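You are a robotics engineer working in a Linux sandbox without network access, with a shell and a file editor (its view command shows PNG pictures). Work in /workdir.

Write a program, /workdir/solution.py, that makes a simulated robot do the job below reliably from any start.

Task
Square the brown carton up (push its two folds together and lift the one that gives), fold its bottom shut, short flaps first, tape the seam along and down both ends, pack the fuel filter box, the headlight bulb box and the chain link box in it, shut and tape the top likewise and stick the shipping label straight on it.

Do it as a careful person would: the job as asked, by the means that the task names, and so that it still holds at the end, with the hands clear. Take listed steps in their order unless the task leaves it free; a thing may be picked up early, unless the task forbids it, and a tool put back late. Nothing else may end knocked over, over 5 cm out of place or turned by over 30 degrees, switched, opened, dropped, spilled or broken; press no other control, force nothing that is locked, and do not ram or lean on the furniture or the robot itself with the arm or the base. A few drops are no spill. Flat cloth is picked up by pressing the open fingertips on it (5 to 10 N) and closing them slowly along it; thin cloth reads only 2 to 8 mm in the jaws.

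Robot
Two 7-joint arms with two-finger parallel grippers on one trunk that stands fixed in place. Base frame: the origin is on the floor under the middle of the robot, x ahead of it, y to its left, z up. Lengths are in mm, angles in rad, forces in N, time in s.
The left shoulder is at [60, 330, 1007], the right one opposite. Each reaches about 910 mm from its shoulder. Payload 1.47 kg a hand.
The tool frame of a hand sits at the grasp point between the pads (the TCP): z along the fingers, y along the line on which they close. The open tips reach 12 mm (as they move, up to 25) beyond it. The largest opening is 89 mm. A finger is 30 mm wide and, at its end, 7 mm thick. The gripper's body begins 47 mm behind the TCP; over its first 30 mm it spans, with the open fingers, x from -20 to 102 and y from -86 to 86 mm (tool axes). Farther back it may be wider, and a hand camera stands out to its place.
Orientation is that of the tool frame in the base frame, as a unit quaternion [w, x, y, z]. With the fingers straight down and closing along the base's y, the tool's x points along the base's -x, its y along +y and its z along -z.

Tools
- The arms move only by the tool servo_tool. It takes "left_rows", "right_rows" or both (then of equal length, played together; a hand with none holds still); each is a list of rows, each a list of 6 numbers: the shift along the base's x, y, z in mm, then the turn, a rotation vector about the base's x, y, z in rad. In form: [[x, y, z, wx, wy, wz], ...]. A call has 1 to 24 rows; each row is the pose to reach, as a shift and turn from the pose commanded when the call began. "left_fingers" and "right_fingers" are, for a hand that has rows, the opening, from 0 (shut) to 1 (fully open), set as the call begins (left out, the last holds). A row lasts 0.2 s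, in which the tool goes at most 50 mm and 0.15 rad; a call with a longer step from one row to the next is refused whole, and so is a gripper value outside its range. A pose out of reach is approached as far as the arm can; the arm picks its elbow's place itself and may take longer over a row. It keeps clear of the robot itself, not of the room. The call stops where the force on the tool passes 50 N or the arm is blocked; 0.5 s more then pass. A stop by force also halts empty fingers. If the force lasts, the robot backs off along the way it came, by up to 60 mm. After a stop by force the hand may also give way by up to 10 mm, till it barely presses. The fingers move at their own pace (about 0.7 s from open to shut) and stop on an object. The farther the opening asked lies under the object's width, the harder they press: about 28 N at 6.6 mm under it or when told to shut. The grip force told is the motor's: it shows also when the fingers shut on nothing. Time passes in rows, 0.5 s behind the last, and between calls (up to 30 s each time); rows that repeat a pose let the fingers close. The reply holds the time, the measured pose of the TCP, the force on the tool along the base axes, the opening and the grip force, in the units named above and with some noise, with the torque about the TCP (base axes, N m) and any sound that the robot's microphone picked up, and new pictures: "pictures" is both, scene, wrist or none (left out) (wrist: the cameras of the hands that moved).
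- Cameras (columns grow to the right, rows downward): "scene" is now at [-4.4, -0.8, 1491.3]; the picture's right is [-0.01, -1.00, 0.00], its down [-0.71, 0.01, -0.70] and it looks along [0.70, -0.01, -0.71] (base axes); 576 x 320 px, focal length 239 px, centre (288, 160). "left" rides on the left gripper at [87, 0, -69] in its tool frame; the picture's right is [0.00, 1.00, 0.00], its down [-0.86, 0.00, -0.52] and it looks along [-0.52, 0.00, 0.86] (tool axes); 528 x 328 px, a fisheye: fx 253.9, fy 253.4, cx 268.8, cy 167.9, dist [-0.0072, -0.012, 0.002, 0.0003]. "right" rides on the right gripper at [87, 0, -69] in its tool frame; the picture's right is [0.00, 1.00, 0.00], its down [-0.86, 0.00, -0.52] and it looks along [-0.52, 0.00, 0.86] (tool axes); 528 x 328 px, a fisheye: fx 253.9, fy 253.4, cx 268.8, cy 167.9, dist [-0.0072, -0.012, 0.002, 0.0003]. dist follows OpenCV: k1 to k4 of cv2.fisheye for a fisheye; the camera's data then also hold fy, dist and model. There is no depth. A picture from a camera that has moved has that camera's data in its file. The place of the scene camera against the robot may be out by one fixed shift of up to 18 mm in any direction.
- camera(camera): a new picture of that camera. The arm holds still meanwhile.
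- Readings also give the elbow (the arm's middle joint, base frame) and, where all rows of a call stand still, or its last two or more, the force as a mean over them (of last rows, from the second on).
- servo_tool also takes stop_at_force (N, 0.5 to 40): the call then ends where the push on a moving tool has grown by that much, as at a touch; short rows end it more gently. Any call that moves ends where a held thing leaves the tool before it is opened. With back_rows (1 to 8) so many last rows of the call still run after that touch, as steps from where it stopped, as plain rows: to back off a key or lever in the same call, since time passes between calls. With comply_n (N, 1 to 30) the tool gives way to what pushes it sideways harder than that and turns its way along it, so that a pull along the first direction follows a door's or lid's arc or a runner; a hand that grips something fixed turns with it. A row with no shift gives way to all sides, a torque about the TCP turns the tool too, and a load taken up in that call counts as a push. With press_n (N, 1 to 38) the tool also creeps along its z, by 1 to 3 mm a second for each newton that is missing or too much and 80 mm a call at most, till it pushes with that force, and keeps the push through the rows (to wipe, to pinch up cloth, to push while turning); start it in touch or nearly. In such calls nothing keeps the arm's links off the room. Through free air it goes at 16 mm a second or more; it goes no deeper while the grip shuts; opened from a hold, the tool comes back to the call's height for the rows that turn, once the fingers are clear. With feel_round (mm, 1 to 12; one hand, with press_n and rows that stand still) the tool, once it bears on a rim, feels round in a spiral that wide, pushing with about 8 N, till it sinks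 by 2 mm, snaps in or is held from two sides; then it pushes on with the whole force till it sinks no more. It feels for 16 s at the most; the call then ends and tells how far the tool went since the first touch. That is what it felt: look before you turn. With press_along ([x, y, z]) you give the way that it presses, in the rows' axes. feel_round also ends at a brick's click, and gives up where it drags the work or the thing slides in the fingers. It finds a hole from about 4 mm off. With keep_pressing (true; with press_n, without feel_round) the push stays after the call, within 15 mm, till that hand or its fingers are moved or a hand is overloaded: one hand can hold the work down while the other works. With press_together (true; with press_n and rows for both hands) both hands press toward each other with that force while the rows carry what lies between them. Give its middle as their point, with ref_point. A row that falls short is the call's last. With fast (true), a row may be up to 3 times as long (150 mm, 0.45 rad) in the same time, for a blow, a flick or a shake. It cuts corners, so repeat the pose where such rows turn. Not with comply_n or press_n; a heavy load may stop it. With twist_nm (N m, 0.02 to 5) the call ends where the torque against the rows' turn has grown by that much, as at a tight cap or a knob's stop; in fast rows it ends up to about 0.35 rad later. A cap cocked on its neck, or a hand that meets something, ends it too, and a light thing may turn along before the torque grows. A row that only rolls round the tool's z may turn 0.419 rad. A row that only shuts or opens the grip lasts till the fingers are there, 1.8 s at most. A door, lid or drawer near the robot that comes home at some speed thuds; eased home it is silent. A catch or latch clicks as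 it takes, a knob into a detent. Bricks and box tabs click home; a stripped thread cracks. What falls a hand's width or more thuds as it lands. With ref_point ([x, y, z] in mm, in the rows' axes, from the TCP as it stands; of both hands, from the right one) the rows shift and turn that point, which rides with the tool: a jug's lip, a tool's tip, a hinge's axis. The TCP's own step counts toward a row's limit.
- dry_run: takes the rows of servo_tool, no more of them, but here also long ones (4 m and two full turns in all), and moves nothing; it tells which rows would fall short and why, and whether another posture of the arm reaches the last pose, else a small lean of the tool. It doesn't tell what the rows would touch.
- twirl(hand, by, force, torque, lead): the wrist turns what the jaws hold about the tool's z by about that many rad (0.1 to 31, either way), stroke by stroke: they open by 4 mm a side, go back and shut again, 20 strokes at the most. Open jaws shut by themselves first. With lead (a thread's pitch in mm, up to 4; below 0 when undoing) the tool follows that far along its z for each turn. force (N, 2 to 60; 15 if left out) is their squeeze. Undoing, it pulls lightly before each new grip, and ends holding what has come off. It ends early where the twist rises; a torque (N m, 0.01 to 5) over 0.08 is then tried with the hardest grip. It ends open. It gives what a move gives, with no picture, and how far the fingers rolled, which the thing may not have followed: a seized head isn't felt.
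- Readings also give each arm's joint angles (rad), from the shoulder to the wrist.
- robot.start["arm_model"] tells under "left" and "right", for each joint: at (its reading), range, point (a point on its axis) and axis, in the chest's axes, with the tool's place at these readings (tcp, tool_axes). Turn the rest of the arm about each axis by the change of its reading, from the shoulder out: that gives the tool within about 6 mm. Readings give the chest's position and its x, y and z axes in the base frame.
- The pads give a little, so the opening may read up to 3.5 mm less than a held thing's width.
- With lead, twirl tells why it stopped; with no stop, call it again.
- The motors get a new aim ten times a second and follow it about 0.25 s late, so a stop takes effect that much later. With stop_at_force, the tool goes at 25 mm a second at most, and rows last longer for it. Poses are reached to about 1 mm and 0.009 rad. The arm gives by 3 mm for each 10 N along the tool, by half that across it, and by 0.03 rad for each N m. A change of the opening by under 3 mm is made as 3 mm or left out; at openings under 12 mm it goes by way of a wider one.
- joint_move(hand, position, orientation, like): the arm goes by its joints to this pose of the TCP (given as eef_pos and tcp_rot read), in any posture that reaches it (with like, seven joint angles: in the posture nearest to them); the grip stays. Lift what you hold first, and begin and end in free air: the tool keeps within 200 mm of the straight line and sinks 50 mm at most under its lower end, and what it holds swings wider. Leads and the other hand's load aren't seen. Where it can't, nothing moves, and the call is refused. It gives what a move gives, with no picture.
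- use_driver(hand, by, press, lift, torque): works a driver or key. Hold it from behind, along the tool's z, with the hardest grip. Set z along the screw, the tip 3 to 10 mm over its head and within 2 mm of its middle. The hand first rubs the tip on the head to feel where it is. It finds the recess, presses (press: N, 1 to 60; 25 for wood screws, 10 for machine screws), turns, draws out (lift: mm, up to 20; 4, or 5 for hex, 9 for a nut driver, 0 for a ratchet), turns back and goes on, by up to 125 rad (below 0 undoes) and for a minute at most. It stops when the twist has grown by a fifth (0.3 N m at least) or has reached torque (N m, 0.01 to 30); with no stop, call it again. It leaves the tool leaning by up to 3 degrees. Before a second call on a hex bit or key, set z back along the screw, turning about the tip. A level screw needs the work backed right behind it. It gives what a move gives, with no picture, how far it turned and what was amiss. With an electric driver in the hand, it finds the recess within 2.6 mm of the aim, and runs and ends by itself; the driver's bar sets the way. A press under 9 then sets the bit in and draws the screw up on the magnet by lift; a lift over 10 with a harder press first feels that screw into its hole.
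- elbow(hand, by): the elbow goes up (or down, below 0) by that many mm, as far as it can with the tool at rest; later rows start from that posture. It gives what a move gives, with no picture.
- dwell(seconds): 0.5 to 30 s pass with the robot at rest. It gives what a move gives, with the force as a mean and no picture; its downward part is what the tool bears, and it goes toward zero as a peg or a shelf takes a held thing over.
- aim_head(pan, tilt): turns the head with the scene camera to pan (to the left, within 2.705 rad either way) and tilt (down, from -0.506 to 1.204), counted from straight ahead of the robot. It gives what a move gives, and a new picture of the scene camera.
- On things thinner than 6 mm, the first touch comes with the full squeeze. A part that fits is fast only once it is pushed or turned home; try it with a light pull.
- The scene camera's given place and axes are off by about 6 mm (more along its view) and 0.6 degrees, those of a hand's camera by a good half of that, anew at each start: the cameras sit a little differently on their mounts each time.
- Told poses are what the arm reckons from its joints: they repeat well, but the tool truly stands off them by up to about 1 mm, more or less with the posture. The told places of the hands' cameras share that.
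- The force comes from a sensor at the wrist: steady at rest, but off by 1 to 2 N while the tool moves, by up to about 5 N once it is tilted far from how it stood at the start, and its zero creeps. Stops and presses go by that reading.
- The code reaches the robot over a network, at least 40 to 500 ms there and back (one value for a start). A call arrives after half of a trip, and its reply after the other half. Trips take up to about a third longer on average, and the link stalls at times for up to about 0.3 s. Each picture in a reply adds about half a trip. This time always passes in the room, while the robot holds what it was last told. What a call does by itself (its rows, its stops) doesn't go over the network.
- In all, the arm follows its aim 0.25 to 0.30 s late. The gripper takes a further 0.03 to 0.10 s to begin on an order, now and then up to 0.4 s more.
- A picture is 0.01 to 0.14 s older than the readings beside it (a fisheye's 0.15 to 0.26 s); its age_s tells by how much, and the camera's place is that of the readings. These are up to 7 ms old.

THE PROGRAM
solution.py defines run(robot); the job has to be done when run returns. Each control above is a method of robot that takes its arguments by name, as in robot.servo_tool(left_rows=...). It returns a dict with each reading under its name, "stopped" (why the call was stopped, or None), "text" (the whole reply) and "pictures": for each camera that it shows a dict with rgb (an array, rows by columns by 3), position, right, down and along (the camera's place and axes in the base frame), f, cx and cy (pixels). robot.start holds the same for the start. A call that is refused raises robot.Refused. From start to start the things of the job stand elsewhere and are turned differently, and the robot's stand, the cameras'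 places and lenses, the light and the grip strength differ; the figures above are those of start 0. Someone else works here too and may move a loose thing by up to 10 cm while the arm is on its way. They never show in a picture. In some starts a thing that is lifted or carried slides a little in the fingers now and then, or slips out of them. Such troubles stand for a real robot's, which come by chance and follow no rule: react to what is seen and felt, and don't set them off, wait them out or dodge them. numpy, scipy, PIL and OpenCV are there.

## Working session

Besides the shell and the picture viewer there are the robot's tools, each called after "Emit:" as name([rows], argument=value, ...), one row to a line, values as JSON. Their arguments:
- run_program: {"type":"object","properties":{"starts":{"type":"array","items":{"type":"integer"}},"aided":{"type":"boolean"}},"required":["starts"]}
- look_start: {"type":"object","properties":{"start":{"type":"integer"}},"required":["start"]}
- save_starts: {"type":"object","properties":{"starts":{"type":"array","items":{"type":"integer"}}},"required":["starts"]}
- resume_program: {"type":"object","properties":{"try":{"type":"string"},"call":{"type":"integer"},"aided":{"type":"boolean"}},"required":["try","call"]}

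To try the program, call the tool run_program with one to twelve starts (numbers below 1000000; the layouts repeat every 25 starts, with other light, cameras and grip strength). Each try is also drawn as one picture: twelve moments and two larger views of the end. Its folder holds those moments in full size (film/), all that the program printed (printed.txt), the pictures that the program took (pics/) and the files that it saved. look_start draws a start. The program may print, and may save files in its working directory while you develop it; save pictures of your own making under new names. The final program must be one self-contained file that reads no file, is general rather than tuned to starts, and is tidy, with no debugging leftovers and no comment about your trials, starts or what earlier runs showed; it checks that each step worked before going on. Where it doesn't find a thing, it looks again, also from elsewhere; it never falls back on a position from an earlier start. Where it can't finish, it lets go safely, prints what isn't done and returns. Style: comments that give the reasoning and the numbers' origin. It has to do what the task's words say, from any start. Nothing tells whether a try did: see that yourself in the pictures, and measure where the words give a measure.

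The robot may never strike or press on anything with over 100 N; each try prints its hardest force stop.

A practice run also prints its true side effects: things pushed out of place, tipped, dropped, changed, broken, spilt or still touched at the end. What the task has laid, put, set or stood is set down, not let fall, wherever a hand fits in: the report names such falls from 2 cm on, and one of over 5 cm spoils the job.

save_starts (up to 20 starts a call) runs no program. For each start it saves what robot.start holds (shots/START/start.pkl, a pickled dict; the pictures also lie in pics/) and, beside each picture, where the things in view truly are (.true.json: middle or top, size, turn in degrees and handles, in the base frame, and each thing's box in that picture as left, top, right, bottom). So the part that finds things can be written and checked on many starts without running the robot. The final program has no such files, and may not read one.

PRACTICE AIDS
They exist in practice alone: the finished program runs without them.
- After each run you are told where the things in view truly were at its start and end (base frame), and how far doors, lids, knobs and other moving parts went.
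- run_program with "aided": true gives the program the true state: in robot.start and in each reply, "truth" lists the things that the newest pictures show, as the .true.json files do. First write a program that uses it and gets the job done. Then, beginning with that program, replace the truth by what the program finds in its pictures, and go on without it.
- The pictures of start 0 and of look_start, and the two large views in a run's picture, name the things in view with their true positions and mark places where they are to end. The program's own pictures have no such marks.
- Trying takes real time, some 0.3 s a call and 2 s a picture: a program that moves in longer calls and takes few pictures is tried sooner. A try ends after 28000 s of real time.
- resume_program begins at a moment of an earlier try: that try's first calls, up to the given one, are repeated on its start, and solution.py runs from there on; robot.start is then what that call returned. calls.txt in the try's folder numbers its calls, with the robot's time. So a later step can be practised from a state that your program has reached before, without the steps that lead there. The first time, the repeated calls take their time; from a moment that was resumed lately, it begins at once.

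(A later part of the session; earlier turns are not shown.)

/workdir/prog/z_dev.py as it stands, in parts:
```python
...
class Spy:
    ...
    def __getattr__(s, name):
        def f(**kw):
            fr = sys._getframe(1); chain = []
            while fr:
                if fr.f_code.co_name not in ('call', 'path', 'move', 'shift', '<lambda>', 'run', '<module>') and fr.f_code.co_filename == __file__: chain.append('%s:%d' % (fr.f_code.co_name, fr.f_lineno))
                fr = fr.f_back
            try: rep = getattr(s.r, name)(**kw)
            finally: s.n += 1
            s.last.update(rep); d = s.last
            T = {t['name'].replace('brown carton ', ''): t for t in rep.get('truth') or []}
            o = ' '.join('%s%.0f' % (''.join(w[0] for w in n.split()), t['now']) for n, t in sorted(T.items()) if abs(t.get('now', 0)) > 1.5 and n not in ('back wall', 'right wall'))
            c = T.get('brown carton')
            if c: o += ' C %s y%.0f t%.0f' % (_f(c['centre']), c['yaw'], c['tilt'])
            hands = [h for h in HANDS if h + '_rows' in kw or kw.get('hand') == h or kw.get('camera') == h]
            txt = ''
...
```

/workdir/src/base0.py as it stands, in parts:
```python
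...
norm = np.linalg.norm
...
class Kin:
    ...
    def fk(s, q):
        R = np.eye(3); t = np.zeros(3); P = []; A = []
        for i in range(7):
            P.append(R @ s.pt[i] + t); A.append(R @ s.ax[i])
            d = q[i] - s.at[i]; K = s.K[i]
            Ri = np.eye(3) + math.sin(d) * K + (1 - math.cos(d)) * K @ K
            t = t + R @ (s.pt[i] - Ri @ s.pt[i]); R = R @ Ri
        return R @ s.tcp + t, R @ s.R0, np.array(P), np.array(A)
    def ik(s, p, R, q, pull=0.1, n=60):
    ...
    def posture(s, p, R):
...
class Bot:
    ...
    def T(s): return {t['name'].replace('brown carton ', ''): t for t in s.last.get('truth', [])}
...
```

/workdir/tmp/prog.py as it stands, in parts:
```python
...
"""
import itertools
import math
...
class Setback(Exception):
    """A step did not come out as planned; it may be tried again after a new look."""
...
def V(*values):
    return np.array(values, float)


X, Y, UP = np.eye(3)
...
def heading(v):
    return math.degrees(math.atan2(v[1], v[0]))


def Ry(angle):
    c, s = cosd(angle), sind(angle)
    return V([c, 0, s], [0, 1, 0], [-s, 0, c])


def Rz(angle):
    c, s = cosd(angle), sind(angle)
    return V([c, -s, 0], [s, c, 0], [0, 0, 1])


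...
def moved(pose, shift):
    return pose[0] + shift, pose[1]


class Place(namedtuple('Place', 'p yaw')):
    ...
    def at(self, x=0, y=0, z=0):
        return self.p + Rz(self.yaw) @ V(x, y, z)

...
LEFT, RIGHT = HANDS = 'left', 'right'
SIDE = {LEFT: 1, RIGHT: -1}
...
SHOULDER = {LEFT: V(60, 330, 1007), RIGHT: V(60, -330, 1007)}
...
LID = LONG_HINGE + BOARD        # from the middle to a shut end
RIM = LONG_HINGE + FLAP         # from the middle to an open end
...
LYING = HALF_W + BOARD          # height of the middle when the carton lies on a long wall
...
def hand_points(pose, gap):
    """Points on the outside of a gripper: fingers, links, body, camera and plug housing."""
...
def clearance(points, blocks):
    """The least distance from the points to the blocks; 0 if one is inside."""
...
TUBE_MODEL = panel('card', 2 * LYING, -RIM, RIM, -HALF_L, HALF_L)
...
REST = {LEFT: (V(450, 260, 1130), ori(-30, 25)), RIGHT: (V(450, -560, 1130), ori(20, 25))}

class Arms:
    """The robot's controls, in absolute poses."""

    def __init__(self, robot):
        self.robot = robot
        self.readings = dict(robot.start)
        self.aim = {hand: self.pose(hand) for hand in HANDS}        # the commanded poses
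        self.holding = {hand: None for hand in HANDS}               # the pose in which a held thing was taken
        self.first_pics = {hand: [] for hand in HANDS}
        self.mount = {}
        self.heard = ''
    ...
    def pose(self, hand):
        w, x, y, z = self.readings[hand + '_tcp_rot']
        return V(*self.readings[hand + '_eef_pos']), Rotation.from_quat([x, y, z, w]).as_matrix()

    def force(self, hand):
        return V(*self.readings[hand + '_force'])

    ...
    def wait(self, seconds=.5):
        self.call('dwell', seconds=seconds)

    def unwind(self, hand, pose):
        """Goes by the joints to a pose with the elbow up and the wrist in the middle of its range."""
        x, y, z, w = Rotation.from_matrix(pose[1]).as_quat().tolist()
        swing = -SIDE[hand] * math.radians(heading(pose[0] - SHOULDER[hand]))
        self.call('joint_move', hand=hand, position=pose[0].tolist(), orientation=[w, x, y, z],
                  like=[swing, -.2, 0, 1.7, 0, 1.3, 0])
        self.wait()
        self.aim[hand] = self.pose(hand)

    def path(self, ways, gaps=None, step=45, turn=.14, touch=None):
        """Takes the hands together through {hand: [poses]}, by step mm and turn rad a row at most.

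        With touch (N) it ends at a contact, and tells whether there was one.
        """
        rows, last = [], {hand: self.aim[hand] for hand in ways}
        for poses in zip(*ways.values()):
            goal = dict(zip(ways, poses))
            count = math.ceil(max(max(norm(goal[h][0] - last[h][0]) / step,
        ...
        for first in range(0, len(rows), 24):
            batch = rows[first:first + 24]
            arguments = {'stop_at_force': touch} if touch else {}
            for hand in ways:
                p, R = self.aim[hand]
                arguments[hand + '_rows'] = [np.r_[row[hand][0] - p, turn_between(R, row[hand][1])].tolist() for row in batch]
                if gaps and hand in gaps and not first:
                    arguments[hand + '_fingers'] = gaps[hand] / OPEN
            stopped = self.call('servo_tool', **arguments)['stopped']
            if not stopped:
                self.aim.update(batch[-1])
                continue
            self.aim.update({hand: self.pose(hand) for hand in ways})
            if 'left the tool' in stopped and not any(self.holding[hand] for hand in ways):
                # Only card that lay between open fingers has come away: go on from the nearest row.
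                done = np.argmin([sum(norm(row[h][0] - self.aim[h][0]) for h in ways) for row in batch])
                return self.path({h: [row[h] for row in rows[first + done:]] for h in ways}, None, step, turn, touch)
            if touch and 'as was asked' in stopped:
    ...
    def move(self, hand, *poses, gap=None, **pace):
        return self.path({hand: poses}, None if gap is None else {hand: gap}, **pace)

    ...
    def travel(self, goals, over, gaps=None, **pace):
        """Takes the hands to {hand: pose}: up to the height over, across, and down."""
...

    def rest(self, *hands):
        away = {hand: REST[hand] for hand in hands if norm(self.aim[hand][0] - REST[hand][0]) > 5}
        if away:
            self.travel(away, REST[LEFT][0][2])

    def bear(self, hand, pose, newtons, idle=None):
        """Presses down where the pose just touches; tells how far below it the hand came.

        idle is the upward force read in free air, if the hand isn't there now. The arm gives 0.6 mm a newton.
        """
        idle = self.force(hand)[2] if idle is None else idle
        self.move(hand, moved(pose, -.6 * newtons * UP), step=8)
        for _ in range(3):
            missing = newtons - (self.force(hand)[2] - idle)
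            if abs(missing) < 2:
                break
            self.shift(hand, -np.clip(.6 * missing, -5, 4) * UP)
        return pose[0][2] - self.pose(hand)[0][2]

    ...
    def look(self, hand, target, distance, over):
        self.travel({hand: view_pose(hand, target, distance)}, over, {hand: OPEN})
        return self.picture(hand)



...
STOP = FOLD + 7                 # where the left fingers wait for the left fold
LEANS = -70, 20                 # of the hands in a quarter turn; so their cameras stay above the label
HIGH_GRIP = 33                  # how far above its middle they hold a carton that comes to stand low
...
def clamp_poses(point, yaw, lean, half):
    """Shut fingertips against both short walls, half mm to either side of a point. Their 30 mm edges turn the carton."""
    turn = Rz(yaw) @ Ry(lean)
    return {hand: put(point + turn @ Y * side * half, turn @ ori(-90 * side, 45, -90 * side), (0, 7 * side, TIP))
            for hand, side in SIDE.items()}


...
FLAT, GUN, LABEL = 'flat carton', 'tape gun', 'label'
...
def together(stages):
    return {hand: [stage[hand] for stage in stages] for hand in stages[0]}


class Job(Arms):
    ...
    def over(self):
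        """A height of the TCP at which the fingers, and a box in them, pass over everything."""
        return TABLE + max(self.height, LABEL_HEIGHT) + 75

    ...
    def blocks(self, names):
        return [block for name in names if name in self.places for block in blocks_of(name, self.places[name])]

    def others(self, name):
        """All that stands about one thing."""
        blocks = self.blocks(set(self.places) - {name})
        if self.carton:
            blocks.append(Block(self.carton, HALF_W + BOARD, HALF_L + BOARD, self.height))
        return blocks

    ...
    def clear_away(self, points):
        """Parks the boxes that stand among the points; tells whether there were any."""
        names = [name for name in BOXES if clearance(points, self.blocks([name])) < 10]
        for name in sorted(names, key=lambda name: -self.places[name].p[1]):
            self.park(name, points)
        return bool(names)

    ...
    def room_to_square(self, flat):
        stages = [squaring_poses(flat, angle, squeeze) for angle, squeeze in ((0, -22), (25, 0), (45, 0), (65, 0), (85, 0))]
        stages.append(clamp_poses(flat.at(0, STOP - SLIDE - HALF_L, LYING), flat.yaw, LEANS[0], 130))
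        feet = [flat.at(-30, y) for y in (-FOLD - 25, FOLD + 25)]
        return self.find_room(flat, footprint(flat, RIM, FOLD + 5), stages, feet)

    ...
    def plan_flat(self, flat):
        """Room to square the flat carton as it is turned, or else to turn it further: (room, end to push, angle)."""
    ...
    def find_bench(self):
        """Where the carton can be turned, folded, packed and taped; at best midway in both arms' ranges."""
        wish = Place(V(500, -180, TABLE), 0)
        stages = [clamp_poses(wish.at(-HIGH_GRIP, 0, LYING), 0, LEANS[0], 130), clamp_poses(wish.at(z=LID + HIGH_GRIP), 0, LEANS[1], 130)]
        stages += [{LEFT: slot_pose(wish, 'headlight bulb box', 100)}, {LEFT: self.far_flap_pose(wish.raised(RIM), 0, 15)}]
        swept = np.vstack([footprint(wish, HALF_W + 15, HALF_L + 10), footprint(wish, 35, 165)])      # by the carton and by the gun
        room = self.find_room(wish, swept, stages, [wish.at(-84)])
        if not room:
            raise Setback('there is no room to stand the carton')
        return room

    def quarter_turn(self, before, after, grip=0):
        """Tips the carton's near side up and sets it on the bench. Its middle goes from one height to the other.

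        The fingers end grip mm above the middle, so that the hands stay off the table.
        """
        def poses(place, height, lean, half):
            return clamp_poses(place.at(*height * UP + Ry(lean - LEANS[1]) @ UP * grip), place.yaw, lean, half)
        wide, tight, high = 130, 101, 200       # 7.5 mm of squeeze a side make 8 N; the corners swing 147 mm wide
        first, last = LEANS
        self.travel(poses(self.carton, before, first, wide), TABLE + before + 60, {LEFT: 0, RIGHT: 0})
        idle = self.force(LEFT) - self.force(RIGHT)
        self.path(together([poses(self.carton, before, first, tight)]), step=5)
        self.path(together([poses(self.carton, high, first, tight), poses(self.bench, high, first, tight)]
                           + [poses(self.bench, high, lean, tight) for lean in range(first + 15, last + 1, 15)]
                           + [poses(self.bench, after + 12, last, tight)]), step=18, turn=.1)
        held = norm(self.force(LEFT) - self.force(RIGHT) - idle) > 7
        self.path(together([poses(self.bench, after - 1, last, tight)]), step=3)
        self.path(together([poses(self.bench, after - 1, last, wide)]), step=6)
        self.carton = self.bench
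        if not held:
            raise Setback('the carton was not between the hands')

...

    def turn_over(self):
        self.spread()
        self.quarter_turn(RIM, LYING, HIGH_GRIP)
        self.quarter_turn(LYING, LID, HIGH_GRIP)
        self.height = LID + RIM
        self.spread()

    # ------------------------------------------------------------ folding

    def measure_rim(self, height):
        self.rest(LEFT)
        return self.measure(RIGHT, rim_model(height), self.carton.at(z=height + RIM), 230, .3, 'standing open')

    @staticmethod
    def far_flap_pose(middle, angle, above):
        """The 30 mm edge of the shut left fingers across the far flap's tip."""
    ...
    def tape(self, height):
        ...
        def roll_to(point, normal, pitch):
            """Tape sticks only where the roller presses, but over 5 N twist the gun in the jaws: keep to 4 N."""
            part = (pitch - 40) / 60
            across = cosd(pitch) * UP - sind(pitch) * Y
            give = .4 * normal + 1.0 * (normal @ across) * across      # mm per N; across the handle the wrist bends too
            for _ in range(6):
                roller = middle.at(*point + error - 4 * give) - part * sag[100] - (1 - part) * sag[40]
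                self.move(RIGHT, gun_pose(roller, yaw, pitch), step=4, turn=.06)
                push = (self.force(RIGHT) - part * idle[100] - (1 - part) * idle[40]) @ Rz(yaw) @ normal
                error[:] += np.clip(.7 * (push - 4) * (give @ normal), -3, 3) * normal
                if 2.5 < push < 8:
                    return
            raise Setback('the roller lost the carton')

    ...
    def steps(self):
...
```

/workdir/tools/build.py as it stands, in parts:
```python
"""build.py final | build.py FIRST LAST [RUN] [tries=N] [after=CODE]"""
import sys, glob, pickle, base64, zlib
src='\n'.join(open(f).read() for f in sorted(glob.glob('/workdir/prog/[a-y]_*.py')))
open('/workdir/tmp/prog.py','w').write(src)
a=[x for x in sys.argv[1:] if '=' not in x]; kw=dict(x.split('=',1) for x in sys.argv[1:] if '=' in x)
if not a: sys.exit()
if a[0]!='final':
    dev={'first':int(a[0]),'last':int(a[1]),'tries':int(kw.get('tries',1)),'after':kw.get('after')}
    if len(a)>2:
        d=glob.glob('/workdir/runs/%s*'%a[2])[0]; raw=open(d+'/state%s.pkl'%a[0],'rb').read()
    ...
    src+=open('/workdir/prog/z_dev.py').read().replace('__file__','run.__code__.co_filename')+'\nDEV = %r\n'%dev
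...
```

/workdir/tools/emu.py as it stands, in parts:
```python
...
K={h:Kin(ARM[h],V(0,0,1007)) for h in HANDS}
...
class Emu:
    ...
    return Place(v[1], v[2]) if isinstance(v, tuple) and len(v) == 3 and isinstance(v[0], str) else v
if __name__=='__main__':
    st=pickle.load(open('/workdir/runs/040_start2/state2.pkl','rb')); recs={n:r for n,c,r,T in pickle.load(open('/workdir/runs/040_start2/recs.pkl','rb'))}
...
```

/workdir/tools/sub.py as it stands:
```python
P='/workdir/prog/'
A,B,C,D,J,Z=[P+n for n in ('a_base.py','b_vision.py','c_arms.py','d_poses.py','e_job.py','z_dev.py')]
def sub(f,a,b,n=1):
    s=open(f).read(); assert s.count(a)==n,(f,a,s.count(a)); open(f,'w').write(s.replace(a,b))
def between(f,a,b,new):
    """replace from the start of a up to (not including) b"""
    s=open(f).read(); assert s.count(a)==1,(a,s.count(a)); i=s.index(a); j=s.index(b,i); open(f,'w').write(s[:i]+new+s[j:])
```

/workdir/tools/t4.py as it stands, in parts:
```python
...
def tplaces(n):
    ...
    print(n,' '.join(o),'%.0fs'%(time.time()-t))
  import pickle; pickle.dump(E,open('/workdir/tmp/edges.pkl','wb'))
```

```bash
cd /workdir/tools && python3 - <<'E'
from sub import *
between(C,"    def unwind(self","    def path(",'''    def unwind(self, hand, pose, posture=ELBOW_UP):
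        """Goes by the joints to a pose; the posture's first angle counts from the pose's direction."""
        x, y, z, w = Rotation.from_matrix(pose[1]).as_quat().tolist()
        swing = -SIDE[hand] * math.radians(heading(pose[0] - SHOULDER[hand]))
        self.call('joint_move', hand=hand, position=pose[0].tolist(), orientation=[w, x, y, z],
                  like=[swing + posture[0], *posture[1:]])
        self.wait()
        self.aim[hand] = self.pose(hand)

''')
sub(C,"""

class Arms:""","""

# Joint angles (rad): the usual posture, and one from which the left wrist can bend through from up to down.
ELBOW_UP = 0, -.2, 0, 1.7, 0, 1.3, 0
ELBOW_OUT = -.7, .6, .85, 2.2, 0, -.5, -.3


class Arms:""")
sub(C,"""            stopped = self.call('servo_tool', **arguments)['stopped']
""","""            reply = self.call('servo_tool', **arguments)
            stopped = reply['stopped'] or ('out of reach' in reply['text'] and 'a pose is out of reach')
""")
between(C,"    def rest(self","    def bear(",'''    def rest(self, hand):
        """Takes a hand aside. Its elbow drifts from move to move, and is set right here, in free air."""
        if norm(self.aim[hand][0] - REST[hand][0]) > 5:
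            with contextlib.suppress(Setback):
                self.travel({hand: REST[hand]}, REST[hand][0][2])
            self.unwind(hand, REST[hand])

''')
sub(A,"import itertools","import contextlib\nimport itertools")
between(J,"    def quarter_turn(","    # ------------------------------------------------------------ folding",'''    def quarter_turn(self, before, after, grip):
        """Tips the carton's near side up and sets it on the bench. Its middle goes from one height to the other.

        The fingers end grip mm above the middle. The hands lean back at first and forward at last, as evenly as
        the things under their cameras allow.
        """
        def poses(place, height, lean, half):
            return clamp_poses(place.at(*height * UP + Ry(lean - last) @ UP * grip), place.yaw, lean, half)
        wide, tight, high = 130, 101, 200       # 7.5 mm of squeeze a side make 9 N; the corners swing 147 mm wide
        for last in range(45, LEAST_LEAN - 1, -5):
            points = [hand_points(pose, 0) for pose in poses(self.bench, after, last, wide).values()]
            if clearance(np.vstack(points), self.blocks(self.places)) > 12:
                break
        first = last - 90
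        ready = poses(self.carton, before, first, wide)
        if norm(self.aim[LEFT][0] - ready[LEFT][0]) > 100:
            hover = {hand: moved(pose, 120 * UP) for hand, pose in poses(self.carton, before, first, wide + 15).items()}
            self.unwind(LEFT, (V(*(REST[LEFT][0] + hover[LEFT][0])[:2] / 2, 1100), hover[LEFT][1]), ELBOW_OUT)
            self.move(LEFT, hover[LEFT], gap=0)
            self.travel({RIGHT: hover[RIGHT]}, self.over(), {RIGHT: 0})
        self.path(together([ready]), step=25)
        idle = self.force(LEFT) - self.force(RIGHT)
        self.path(together([poses(self.carton, before, first, tight)]), step=5)
        self.path(together([poses(self.carton, high, first, tight), poses(self.bench, high, first, tight)]
                           + [poses(self.bench, high, lean, tight) for lean in range(first + 15, last + 1, 15)]
                           + [poses(self.bench, after + 12, last, tight)]), step=18, turn=.1)
        held = norm(self.force(LEFT) - self.force(RIGHT) - idle) > 7
        self.path(together([poses(self.bench, after - 1, last, tight)]), step=3)
        self.path(together([poses(self.bench, after - 1, last, wide)]), step=6)
        self.path(together([poses(self.bench, after + 20, 0, wide)]))
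        self.carton = self.bench
        if not held:
            raise Setback('the carton was not between the hands')

    def stand_up(self):
        self.bench, needed = self.find_bench()
        if self.clear_away(needed):
            self.rest(LEFT)
            self.measure(RIGHT, TUBE_MODEL, self.carton.at(z=self.height), 300, .5, 'squared up')
        self.quarter_turn(LYING, RIM, 0)
        self.height = 2 * RIM

    def turn_over(self):
        self.quarter_turn(RIM, LYING, HIGH_GRIP)
        self.quarter_turn(LYING, LID, HIGH_GRIP)
        self.height = LID + RIM

''')
sub(J,"LEANS[0]","LEAST_LEAN - 90",2); sub(J,"LEANS[1]","LEAST_LEAN")
sub(J,"flat.yaw, LEAST_LEAN - 90, 130","flat.yaw, -50, 130")
sub(D,"LEANS = -70, 20                 # of the hands in a quarter turn; so their cameras stay above the label","LEAST_LEAN = 20                 # of the hands at the end of a quarter turn; their cameras then stay above the label")
sub(Z,"            try: rep = getattr","            chain += ['dev:0']\n            try: rep = getattr")
E
python3 build.py; cat > t7.py <<'E'
"""whole job on the kinematic stand-in"""
import emu, re, sys
from emu import *
from t4 import tplaces
np.set_printoptions(precision=1,suppress=True,linewidth=200)
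src=open('/workdir/tmp/prog.py').read()
src=re.sub(r"raise Setback\((?!'there is no room|f'the fingers have no)","IGN(",src).replace('error[:] +=','error[:] += 0 *').replace('if 2.5 < push < 8','if 1')
G={'IGN':lambda *a:None,'__name__':'x'}; exec(src,G)
E=pickle.load(open('/workdir/tmp/edges.pkl','rb'))
class EJ(G['Job']):
    def picture(s,h): return None
    def locate(s,name):
        hand,d=(RIGHT,370) if name in (FLAT,GUN) else (LEFT,320)
        s.look(hand,s.places[name].p,d,s.over()); return s.places[name]
    def measure(s,hand,model,target,d,*a): s.look(hand,target,d,s.over())
    def close_in(s,hand,name,grasp,hover): s.travel({hand:moved(grasp(),hover*UP)},s.over())
    def bear(s,hand,pose,*a): s.move(hand,pose); return 0
    def check_tape(s,*a): pass
    def check_label(s,*a): pass
    def check_hold(s,*a): pass
    def check_packed(s,*a): pass
    def lay_out(s):
        for i in range(20):
            flat=s.places[FLAT]; (t,needed),end,angle=s.plan_flat(flat)
            if s.clear_away(needed): continue
            if norm(t.p-flat.p)>5: s.places[FLAT]=t
            elif angle: s.places[FLAT]=G['swung'](flat,end,angle)
            else: s.rest(LEFT); s.locate(FLAT); return flat
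    def shift(s,hand,by,**k): return super().shift(hand,by*(20/36 if k.get('touch') else 1),**k)
    def call(s,c,**k):
        n=len(s.robot.trace); r=super().call(c,**k); fr=sys._getframe(1)
        while fr.f_code.co_name in ('path','move','shift','travel','look','grip','bear'): fr=fr.f_back
        who='%s:%d'%(fr.f_code.co_name,fr.f_lineno); blocks=s.others('')
        for q,err in s.robot.trace[n:]:
            pts={}
            if err>5 and not who.startswith('rest'): s.note(who,'ERR',-err,' '.join('%s%s'%(h[0],q[h]) for h in HANDS if h+'_rows' in k))
            for h in HANDS:
                p,R,P,A=K[h].fk(q[h]); z=R[:,2]
                pts[h]=np.vstack([np.linspace(P[3],P[5],8),P[5]+A[5]*15,P[5]-A[5]*15,np.linspace(p-247*z,p-150*z,3)])
                if h+'_rows' not in k: continue
                m=np.minimum(q[h]-K[h].rng[:,0],K[h].rng[:,1]-q[h])
                if m.min()<.15 and not who.startswith('rest'): s.note(who,h[0]+'J%d'%(m.argmin()+1),m.min())
                c=min(clearance(pts[h],blocks),pts[h][:,2].min()-800)-45
                if c<12: s.note(who,h[0]+'link',c)
            c=norm(pts[LEFT][:,None]-pts[RIGHT][None],axis=2).min()-90
            if c<15: s.note(who,'arms',c)
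        return r
    def note(s,who,what,v,extra=''):
        if v<s.notes.get((who,what),(99,))[0]: s.notes[who,what]=v,extra
def sim(n,last=99,skip=()):
    q={h:K[h].ik(*REST[h],ELBOW_UP,pull=0)[0] for h in HANDS}
    j=EJ(Emu(q)); j.places={k:G['Place'](*v) for k,v in tplaces(n).items()}; j.near_edge,j.left_edge=E[n]; out=[]
    for i,(name,step) in enumerate(j.steps()):
        if not i or i>last or i in skip: continue
        j.notes={}
        try: step()
        except G['Setback'] as e: out.append('%d !!%s'%(i,e)); break
        out+=['%d:%s %s %.2g %s'%(i,*k,*v) for k,v in j.notes.items()]
    return out,j
if __name__=='__main__':
    for n in map(int,sys.argv[1:]) if sys.argv[1:] else range(25): print(n,'; '.join(sim(n)[0]))
E
time python3 t7.py 2 0 19 15
```

```text
2 3:fold:1035 rlink 10 ; 4:tape:1074 rJ7 0.05 ; 4:tape:1074 ERR -1e+02 r[ 3.   0.7 -3.   2.3 -0.3  0.7 -3. ]; 4:tape:1074 rJ3 0.05 ; 4:tape:1074 rJ1 0.05 ; 4:tape:1079 ERR -1.4e+02 r[ 3.   0.7 -3.   2.6  0.3  0.5 -3. ]; 4:tape:1079 rJ1 0.05 ; 4:tape:1079 rJ3 0.05 ; 4:roll_to:1091 ERR -1.4e+02 r[ 3.   0.7 -3.   2.6  0.3  0.5 -3. ]; 4:roll_to:1091 rJ1 0.05 ; 4:tape:1105 lJ5 0.05 ; 4:hold_lid:1049 lJ5 0.05 ; 4:roll_to:1091 arms -74 ; 4:tape:1108 arms -64 ; 4:tape:1111 arms -24 ; 4:tape:1112 rJ7 0.05 ; 4:tape:1112 ERR -1e+02 r[ 3.   0.7 -3.   2.3 -0.3  0.7 -3. ]; 4:tape:1112 rJ1 0.05 ; 4:put_back:1066 ERR -1e+02 r[ 3.   0.7 -3.   2.3 -0.3  0.7 -3. ]; 4:put_back:1066 rJ1 0.05 ; 4:put_back:1066 rJ3 0.05 ; 4:set_down:825 rJ3 0.1 ; 4:set_down:829 rJ3 0.11 ; 4:put_back:1068 rJ3 0.088 ; 4:tape:1114 lJ5 0.063 ; 5:quarter_turn:964 rJ3 0.05 ; 5:quarter_turn:965 rJ3 0.062 ; 5:quarter_turn:967 rJ3 0.11 ; 5:quarter_turn:968 rJ3 0.12 ; 6:set_down:825 llink -44 ; 6:set_down:829 llink -44 ; 6:pack:1137 llink -30 ;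 7:rest:513 llink -1.3e+02 ; 7:set_down:825 llink -29 ; 7:set_down:829 llink -29 ; 7:pack:1137 llink -15 ; 8:rest:513 llink -1.4e+02 ; 8:set_down:825 llink 4.9 ; 8:set_down:829 llink 4.9 ; 9:rest:513 llink -1.5e+02 ; 9:fold:1035 rlink 10 ; 10:tape:1074 rJ7 0.05 ; 10:tape:1074 ERR -5.1 r[ 0.3 -0.8 -0.4  2.4 -0.7  0.7 -3. ]; 10:tape:1079 rJ7 0.05 ; 10:roll_to:1091 rJ7 0.059 ; 10:tape:1105 lJ5 0.05 ; 10:tape:1105 ERR -7.3 l[ 2.   0.6 -1.1  1.9  3.   0.2 -2.4]; 10:hold_lid:1049 lJ5 0.05 ; 10:roll_to:1091 arms 7.8 ; 10:tape:1108 arms 12 ; 10:tape:1112 rJ7 0.058 ; 10:put_back:1066 rJ7 0.058 ; 10:tape:1114 lJ5 0.067 ; 11:stick_label:1167 ERR -3.2e+02 l[-0.3  0.1  1.   2.1 -3.   0.4  2.2]; 11:stick_label:1167 lJ5 0.05 ; 11:stick_label:1168 lJ5 0.05 ; 11:stick_label:1173 lJ5 0.05 ; 11:stick_label:1176 lJ5 0.053 ; 11:stick_label:1177 lJ5 0.05 ; 11:stick_label:1178 lJ5 0.075 
0 1:rest:513 llink -1.1e+02 ; 3:fold:1035 rlink 10 ; 4:tape:1074 rJ7 0.05 ; 4:tape:1079 rJ7 0.05 ; 4:roll_to:1091 rJ7 0.059 ; 4:tape:1105 lJ5 0.05 ; 4:hold_lid:1049 lJ5 0.05 ; 4:roll_to:1091 arms -57 ; 4:tape:1108 arms -46 ; 4:tape:1111 arms -1.7 ; 4:tape:1112 rJ7 0.05 ; 4:put_back:1066 rJ7 0.05 ; 4:tape:1114 lJ5 0.057 ; 6:set_down:825 llink -44 ; 6:set_down:829 llink -44 ; 6:pack:1137 llink -30 ; 7:set_down:825 llink -29 ; 7:set_down:829 llink -29 ; 7:pack:1137 llink -15 ; 8:rest:513 llink -1.3e+02 ; 8:set_down:825 llink 4.9 ; 8:set_down:829 llink 4.9 ; 9:rest:513 llink -1.4e+02 ; 9:fold:1035 rlink 10 ; 10:tape:1074 rJ7 0.05 ; 10:tape:1074 ERR -6.2 r[ 0.1 -0.5 -0.1  2.3 -0.5  0.6 -3. ]; 10:tape:1079 rJ7 0.05 ; 10:roll_to:1091 rJ7 0.059 ; 10:tape:1105 ERR -15 l[ 1.6  0.4 -0.8  2.   3.   0.3 -2.8]; 10:tape:1105 lJ5 0.05 ; 10:hold_lid:1049 lJ5 0.05 ; 10:roll_to:1091 arms -43 ; 10:tape:1108 arms -34 ; 10:tape:1111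 arms 11 ; 10:tape:1112 rJ7 0.14 ; 10:put_back:1066 rJ7 0.14 ; 10:tape:1114 lJ5 0.05 ; 11:stick_label:1167 lJ5 0.05 ; 11:stick_label:1167 ERR -1.9e+02 l[-0.6  0.2  1.3  2.  -3.   0.2  1.7]; 11:stick_label:1168 lJ5 0.05 ; 11:stick_label:1173 lJ5 0.05 ; 11:stick_label:1176 lJ5 0.052 ; 11:stick_label:1177 lJ5 0.05 ; 11:stick_label:1178 lJ5 0.07 
19 3:fold:1035 rlink 10 ; 4:tape:1074 rJ7 0.081 ; 4:tape:1079 rJ7 0.09 ; 4:tape:1105 lJ5 0.05 ; 4:hold_lid:1049 lJ5 0.05 ; 4:roll_to:1091 arms -8 ; 4:tape:1108 arms -4.5 ; 4:tape:1112 rJ7 0.076 ; 4:put_back:1066 rJ7 0.076 ; 4:tape:1114 lJ5 0.064 ; 5:quarter_turn:968 lJ7 0.05 ; 5:quarter_turn:968 ERR -2.5e+02 l[-2.5 -1.1  2.4  0.5 -1.6 -1.6  3. ] r[ 0.3  0.3 -0.9  1.7  0.7  2.1 -0.3]; 5:quarter_turn:972 ERR -1.2e+02 l[-2.3 -1.1  2.4  1.  -1.6 -1.6  3. ] r[ 0.3  0.5 -0.8  1.8  0.7  1.9 -0.5]; 5:quarter_turn:972 lJ7 0.05 ; 5:quarter_turn:973 ERR -1e+02 l[-2.3 -1.1  2.4  1.  -1.6 -1.6  3. ] r[ 0.3  0.5 -0.8  1.8  0.7  1.9 -0.5]; 5:quarter_turn:973 lJ7 0.05 ; 5:quarter_turn:974 ERR -33 l[-2.2 -1.   2.3  1.3 -1.6 -1.6  3. ] r[ 0.3  0.4 -0.9  1.9  0.7  1.8 -0.6]; 5:quarter_turn:974 lJ7 0.05 ; 6:set_down:825 llink -44 ; 6:set_down:829 llink -44 ; 6:pack:1137 llink -30 ; 7:set_down:825 llink -29 ; 7:set_down:829 llink -29 ; 7:pack:1137 llink -15 ; 8:set_down:825 llink 4.9 ; 8:set_down:829 llink 4.9 ; 9:fold:1035 rlink 10 ; 10:tape:1074 rJ7 0.05 ; 10:tape:1079 rJ7 0.059 ; 10:roll_to:1091 rJ7 0.069 ; 10:tape:1105 ERR -6.7 l[ 2.   0.4 -1.   2.   3.   0.2 -2.6]; 10:tape:1105 lJ5 0.05 ; 10:hold_lid:1049 lJ5 0.05 ; 10:tape:1112 rJ7 0.05 ; 10:put_back:1066 rJ7 0.05 ; 10:tape:1114 lJ5 0.07 
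15 2:quarter_turn:968 lJ7 0.05 ; 2:quarter_turn:968 ERR -3e+02 l[-2.6 -1.2  2.5  0.6 -1.6 -1.6  3. ] r[-0.2  0.6 -0.2  1.4  0.6  2.1 -0.1]; 2:quarter_turn:972 ERR -2.8e+02 l[-2.6 -1.3  2.5  0.6 -1.6 -1.6  3. ] r[-0.2  0.6 -0.2  1.5  0.6  2.  -0.1]; 2:quarter_turn:972 lJ7 0.05 ; 2:quarter_turn:973 ERR -2.5e+02 l[-2.5 -1.2  2.5  0.7 -1.6 -1.6  3. ] r[-0.2  0.6 -0.2  1.5  0.6  2.  -0.1]; 2:quarter_turn:973 lJ6 0.05 ; 2:quarter_turn:973 lJ7 0.05 ; 2:quarter_turn:974 ERR -2.3e+02 l[-2.6 -1.2  2.5  0.7 -1.6 -1.6  3. ] r[-0.3  0.6 -0.2  1.5  0.6  1.9 -0.2]; 2:quarter_turn:974 lJ7 0.05 ; 3:fold:1035 rlink 10 ; 4:tape:1074 rJ7 0.05 ; 4:tape:1074 ERR -7.9 r[ 0.5 -0.8 -0.4  2.2 -0.7  0.9 -3. ]; 4:tape:1079 rJ7 0.064 ; 4:roll_to:1091 rJ7 0.13 ; 4:tape:1105 lJ5 0.05 ; 4:hold_lid:1049 lJ5 0.05 ; 4:roll_to:1091 arms -25 ; 4:tape:1108 arms -18 ; 4:tape:1112 rJ7 0.05 ; 4:put_back:1066 rJ7 0.05 ; 4:tape:1114 lJ5 0.063 ; 6:set_down:825 llink -44 ; 6:set_down:829 llink -44 ; 6:pack:1137 llink -30 ; 7:set_down:825 llink -29 ; 7:set_down:829 llink -29 ; 7:pack:1137 llink -15 ; 8:rest:513 llink -17 ; 8:set_down:825 llink 4.9 ; 8:set_down:829 llink 4.9 ; 9:rest:513 llink -37 ; 9:fold:1035 rlink 10 ; 10:tape:1074 rJ7 0.05 ; 10:tape:1074 ERR -5.4 r[ 0.3 -0.8 -0.4  2.4 -0.7  0.7 -3. ]; 10:tape:1079 rJ7 0.05 ; 10:roll_to:1091 rJ7 0.059 ; 10:tape:1105 lJ5 0.05 ; 10:tape:1105 ERR -7.3 l[ 2.   0.6 -1.1  1.9  3.   0.2 -2.4]; 10:hold_lid:1049 lJ5 0.05 ; 10:roll_to:1091 arms 7.8 ; 10:tape:1108 arms 12 ; 10:tape:1112 rJ7 0.058 ; 10:put_back:1066 rJ7 0.058 ; 10:tape:1114 lJ5 0.067 ; 11:stick_label:1167 lJ5 0.05 ; 11:stick_label:1167 ERR -1.9e+02 l[-0.3  0.1  1.   2.1 -3.   0.2  1.9]; 11:stick_label:1168 lJ5 0.05 ; 11:stick_label:1173 lJ5 0.05 ; 11:stick_label:1176 lJ5 0.053 ; 11:stick_label:1177 lJ5 0.05 ;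 11:stick_label:1178 lJ5 0.075 
real	0m10.654s
user	0m10.721s
sys	0m0.084s
```

```bash
cd /workdir
cd tools && python3 - <<'E'
from sub import *
sub('emu.py',"""        dq=Ji@e
""","""        dq=Ji@e
        lim=((q<=k.rng[:,0]+.051)&(dq<0))|((q>=k.rng[:,1]-.051)&(dq>0))
        if lim.any(): J[:,lim]=0; dq=J.T@np.linalg.solve(J@J.T+1e-3*np.eye(6),e)
""")
sub('t7.py',"np.linspace(p-247*z,p-150*z,3)","np.linspace(p-247*z,p-175*z,3)")
sub('t7.py',"if c<12: s.note","if c<12 and not who.startswith(('set_down','pack')): s.note")
E
cat > t6.py <<'E'
from emu import *
cases=[(520,-290,0,490,-220,78,124,0,45),(640,-260,-7,540,-170,78,124,0,40),(530,-230,-27,500,-200,78,124,0,45),(560,-230,31,490,-220,78,124,0,40),(560,-230,33,540,-170,78,124,0,45),(410,-270,4,450,-230,78,124,0,40),(610,-370,0,540,-170,78,124,0,45),(500,-350,10,450,-160,78,124,0,40)]
for b in ((450,-230),(450,-160),(500,-200),(540,-170)): cases+=[(*b,0,*b,124,78,33,l) for l in (30,45)]+[(*b,0,*b,78,52,33,l) for l in (20,45)]
def tryit(like,c,verbose=0):
    x,y,yaw,bx,by,h0,h1,g,last=c; first=last-90
    def ps(x,y,z,yaw,lean,half): return clamp_poses(V(x,y,800+z)+Rz(yaw)@Ry(lean-last)@UP*g,yaw,lean,half)[LEFT]
    hv=ps(x,y,h0+120,yaw,first,145)
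    q=K[LEFT].ik(*REST[LEFT],ELBOW_UP,pull=0)[0]; e=Emu({LEFT:q,RIGHT:q}); j=Arms(e)
    j.unwind(LEFT,moved(hv,V(0,60,40)),like)
    j.move(LEFT,hv,ps(x,y,h0,yaw,first,130)); a=e.q[LEFT]
    j.move(LEFT,ps(x,y,h0,yaw,first,101),ps(x,y,200,yaw,first,101),*[ps(bx,by,200,0,l,101) for l in range(first,last+1,15)],ps(bx,by,h1,0,last,101),step=25,turn=.12)
    m=min(np.minimum(t[0][LEFT]-K[LEFT].rng[:,0],K[LEFT].rng[:,1]-t[0][LEFT]).min() for t in e.trace)
    if verbose: print(c,a,e.q[LEFT])
    return 'X' if max(t[1] for t in e.trace)>3 else '-' if e.q[LEFT][5]<0 else 'l' if m<.1 else '.'
if __name__=='__main__':
  for s in (.4,.7,.9,1.1,1.3,1.5,1.7):
    print(s,''.join(tryit((-.85*s,.2+.5*s,s,2.2,0,-.5,.3-.7*s),c) for c in cases))
  for s in (0,-.3,-.6,-.9):
    print(s,''.join(tryit((-.85*s,.2-.5*s,s,2.2,2.2,.8,-1.8),c) for c in cases))
E
python3 t6.py
```

```text
0.4 .......XXXXXXXXX.XX.....
0.7 .....X.X........X...X...
0.9 .....X...X......X.X.....
1.1 .....X..................
1.3 .....X..................
1.5 ........................
1.7 ........................
0 ...lll.Xl.Xll.X.l.X.....
-0.3 ...lll.XllXll.X.l.X.....
-0.6 ...lll.Xl.Xll.X.l.X.....
-0.9 ...lll.Xl.X.l.XXl.X.....
```

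```bash
cd /workdir/tools && python3 - <<'E'
from t6 import *
for like in ((-1.3,1,1.5,2.2,0,-.5,-.7),(-1.2,1.2,1.3,2.2,0,-.5,-.7),(-1.1,1.4,1.4,2.2,0,-.5,-.9),(-1.1,1.6,1.6,2.2,0,-.5,-1.1),(-1.1,1.9,1.9,2.2,0,-.5,-1.4),(-1.1,1.2,1.4,2.2,.5,-.2,-1.2),(-1.1,1.2,1.4,2.2,-.5,-.2,-.2)):
    print(like,''.join(tryit(like,c) for c in cases))
for c in cases[:8]+cases[8::3]: tryit((-1.2,1.2,1.3,2.2,0,-.5,-.7),c,1)
E
```

```text
(-1.3, 1, 1.5, 2.2, 0, -0.5, -0.7) ........................
(-1.2, 1.2, 1.3, 2.2, 0, -0.5, -0.7) ........................
(-1.1, 1.4, 1.4, 2.2, 0, -0.5, -0.9) ...X......-.............
(-1.1, 1.6, 1.6, 2.2, 0, -0.5, -1.1) ...XXX.-X.-..l-l..X..XX.
(-1.1, 1.9, 1.9, 2.2, 0, -0.5, -1.4) XX.XXX.-XX-X----XXXXX.X.
(-1.1, 1.2, 1.4, 2.2, 0.5, -0.2, -1.2) ...XXX.-Xl-...-...X..XX.
(-1.1, 1.2, 1.4, 2.2, -0.5, -0.2, -0.2) ...XXX..........X.......
(520, -290, 0, 490, -220, 78, 124, 0, 45) [-0.1  0.9  1.1  2.2  0.4 -0.7 -0.5] [-0.2  0.8  0.9  1.5  0.5  1.1  0.6]
(640, -260, -7, 540, -170, 78, 124, 0, 40) [-0.2  1.1  1.1  1.8  0.2 -0.3 -0.6] [-0.2  0.9  0.9  1.4  0.4  1.2  0.6]
(530, -230, -27, 500, -200, 78, 124, 0, 45) [-0.4  1.1  1.2  1.9  0.1  0.1 -0.7] [-0.3  0.9  0.9  1.5  0.4  1.2  0.7]
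(560, -230, 31, 490, -220, 78, 124, 0, 40) [ 0.3  0.9  1.   2.1  0.9 -1.3 -0.3] [-0.2  0.8  0.9  1.6  0.5  1.1  0.6]
(560, -230, 33, 540, -170, 78, 124, 0, 45) [ 0.3  0.9  1.   2.1  0.9 -1.2 -0.3] [-0.2  0.9  0.8  1.4  0.4  1.3  0.6]
(410, -270, 4, 450, -230, 78, 124, 0, 40) [ 0.2  0.7  0.9  2.5  0.4 -1.1 -0.1] [-0.3  0.8  1.1  1.8  0.4  0.9  0.7]
(610, -370, 0, 540, -170, 78, 124, 0, 45) [ 0.3  0.9  0.8  1.6  0.5 -0.4 -0.4] [-0.2  0.9  0.8  1.4  0.4  1.3  0.6]
(500, -350, 10, 450, -160, 78, 124, 0, 40) [ 0.4  0.9  1.   2.   0.7 -1.  -0.5] [-2.  -0.6  2.2  1.8  1.3  1.7  0.1]
(450, -230, 0, 450, -230, 124, 78, 33, 30) [-0.   0.6  1.   2.6  0.2 -1.1 -0.2] [-0.3  0.7  1.1  1.9  0.4  0.8  0.5]
(450, -230, 0, 450, -230, 78, 52, 33, 45) [-0.2  0.7  1.2  2.6  0.3 -0.9 -0.2] [-2.  -0.8  2.3  1.6  1.5  1.7  0.2]
(450, -160, 0, 450, -160, 78, 52, 33, 20) [-0.2  0.9  0.9  2.7 -0.1 -1.5 -0.5] [-2.1 -0.4  2.5  2.   1.2  1.2 -0.2]
(500, -200, 0, 500, -200, 124, 78, 33, 45) [-0.6  0.7  1.5  2.6  0.4 -0.7 -0.4] [-0.2  0.9  0.9  1.5  0.4  1.1  0.6]
(540, -170, 0, 540, -170, 124, 78, 33, 30) [-0.5  0.8  1.3  2.6  0.1 -0.9 -0.5] [-0.3  0.8  1.   1.6  0.3  1.   0.5]
(540, -170, 0, 540, -170, 78, 52, 33, 45) [-0.6  0.9  1.3  2.5  0.3 -0.7 -0.5] [-0.2  1.   0.9  1.4  0.3  1.2  0.6]
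```

```bash
cd /workdir/tools && cat > t8.py <<'E'
from t6 import *
def tryit(like,c,verbose=0,tyaw=0):
    x,y,yaw,bx,by,h0,h1,g,last=c; first=last-90
    def ps(x,y,z,yaw,lean,half): return clamp_poses(V(x,y,800+z)+Rz(yaw)@Ry(lean-last)@UP*g,yaw,lean,half)[LEFT]
    q=K[LEFT].ik(*REST[LEFT],like,pull=0)[0]; e=Emu({LEFT:q,RIGHT:q}); j=Arms(e)
    way=lambda half:[ps(x,y,h0,yaw,first,half),ps(x,y,200,yaw,first,half),*[ps(bx,by,200,tyaw,l,half) for l in range(first,last+1,15)]]
    w=way(130)[::-1][2:]; j.travel({LEFT:w[0]},1100); j.move(LEFT,*w); a=e.q[LEFT]; P=K[LEFT].fk(a)[2]
    j.move(LEFT,*way(101),ps(bx,by,h1,0,last,101),step=18,turn=.1)
    m=min(np.minimum(t[0][LEFT]-K[LEFT].rng[:,0],K[LEFT].rng[:,1]-t[0][LEFT]).min() for t in e.trace)
    if verbose: print(c,a,P[5].round(),P[3].round(),e.q[LEFT])
    return 'X' if max(t[1] for t in e.trace)>3 else '-' if e.q[LEFT][5]<0 else 'l' if m<.1 else '.'
if __name__=='__main__':
  for s in (-.6,-.3,0,.3,.6,1): print(s,''.join(tryit((.18+s,-.4,-s,2.2,0,1.2,0),c) for c in cases))
  for c in cases[:8]+cases[8::3]: tryit((.18,-.2,0,1.7,0,1.3,0),c,1)
E
python3 t8.py
```

```text
-0.6 ...lll.XllXl..X.l.X...l.
-0.3 ...lll.XllXll.X.l.X.....
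0 ...lll.XllXll.X.l.X.....
0.3 ...lll.Xl.Xll.X.l.X.....
0.6 ...lll.Xl.X...l.l.X.....
1 ...lll.XX.Xl......l.....
(520, -290, 0, 490, -220, 78, 124, 0, 45) [ 0.8  0.4 -0.   1.9  2.6  0.3 -2.1] [ 383.   -9. 1071.] [ 176.  208. 1253.] [0.2 0.7 0.3 1.5 0.9 1.3 0.4]
(640, -260, -7, 540, -170, 78, 124, 0, 40) [ 0.5  0.7  0.1  1.6  2.   0.4 -1.8] [ 501.   33. 1044.] [ 253.  221. 1206.] [0.3 0.7 0.1 1.4 0.9 1.5 0.3]
(530, -230, -27, 500, -200, 78, 124, 0, 45) [ 0.4  0.6  0.1  1.8  1.5  0.7 -1.5] [ 501.   91. 1046.] [ 242.  245. 1227.] [0.4 0.7 0.1 1.5 1.  1.4 0.4]
(560, -230, 31, 490, -220, 78, 124, 0, 40) [ 2.1  1.  -1.2  1.9  3.   0.  -1.4] [ 253.  -95. 1020.] [ -23.   81. 1148.] [ 1.   0.8 -0.8  1.5  1.4  1.7  0.2]
(560, -230, 33, 540, -170, 78, 124, 0, 45) [ 2.   0.9 -1.2  1.9  3.  -0.  -1.4] [ 260.  -98. 1037.] [  -7.   89. 1168.] [ 0.7  0.8 -0.6  1.3  1.3  1.8  0.3]
(410, -270, 4, 450, -230, 78, 124, 0, 40) [-0.9 -0.5  1.9  2.3  3.   0.4 -2. ] [ 229.   -5. 1053.] [   4.  174. 1254.] [-2.  -0.7  2.2  1.7  1.4  1.7  0.2]
(610, -370, 0, 540, -170, 78, 124, 0, 45) [ 0.7  0.8  0.2  1.3  2.2  0.  -1.8] [ 451.  -96. 1058.] [ 241.  161. 1172.] [0.2 0.8 0.2 1.3 0.9 1.5 0.4]
(500, -350, 10, 450, -160, 78, 124, 0, 40) [ 1.8  0.8 -0.9  1.8  3.   0.2 -1.8] [ 284. -109. 1046.] [  47.  101. 1197.] [ 3.  -1.5 -1.5  1.1  2.6 -1.3 -2. ]
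(450, -230, 0, 450, -230, 124, 78, 33, 30) [-0.7 -0.3  1.6  2.5  3.   0.5 -2.3] [ 249.   58. 1083.] [  26.  237. 1288.] [0.1 0.5 0.6 1.8 0.8 1.  0.3]
(450, -230, 0, 450, -230, 78, 52, 33, 45) [ 0.4  0.1  0.5  2.3  3.   0.4 -2.4] [ 302.   62. 1076.] [ 127.  277. 1292.] [ 0.6  0.6 -0.1  1.7  1.1  1.4  0.3]
(450, -160, 0, 450, -160, 78, 52, 33, 20) [-1.1 -0.   1.8  2.7  3.   0.9 -2.8] [ 255.  155. 1016.] [  95.  287. 1300.] [-1.7 -0.6  2.   2.   1.4  1.4 -0.2]
(500, -200, 0, 500, -200, 124, 78, 33, 45) [ 0.5  0.   0.2  2.3  2.5  0.3 -2. ] [ 325.   79. 1114.] [ 109.  287. 1297.] [0.3 0.7 0.1 1.5 1.  1.4 0.4]
(540, -170, 0, 540, -170, 124, 78, 33, 30) [ 0.5  0.1  0.1  2.4  2.7  0.5 -2.5] [ 346.  123. 1086.] [ 119.  290. 1296.] [0.3 0.6 0.  1.5 0.9 1.3 0.2]
(540, -170, 0, 540, -170, 78, 52, 33, 45) [ 0.5  0.2  0.1  2.3  2.4  0.4 -2.1] [ 366.  109. 1069.] [ 145.  274. 1287.] [0.3 0.8 0.  1.3 1.  1.5 0.3]
```

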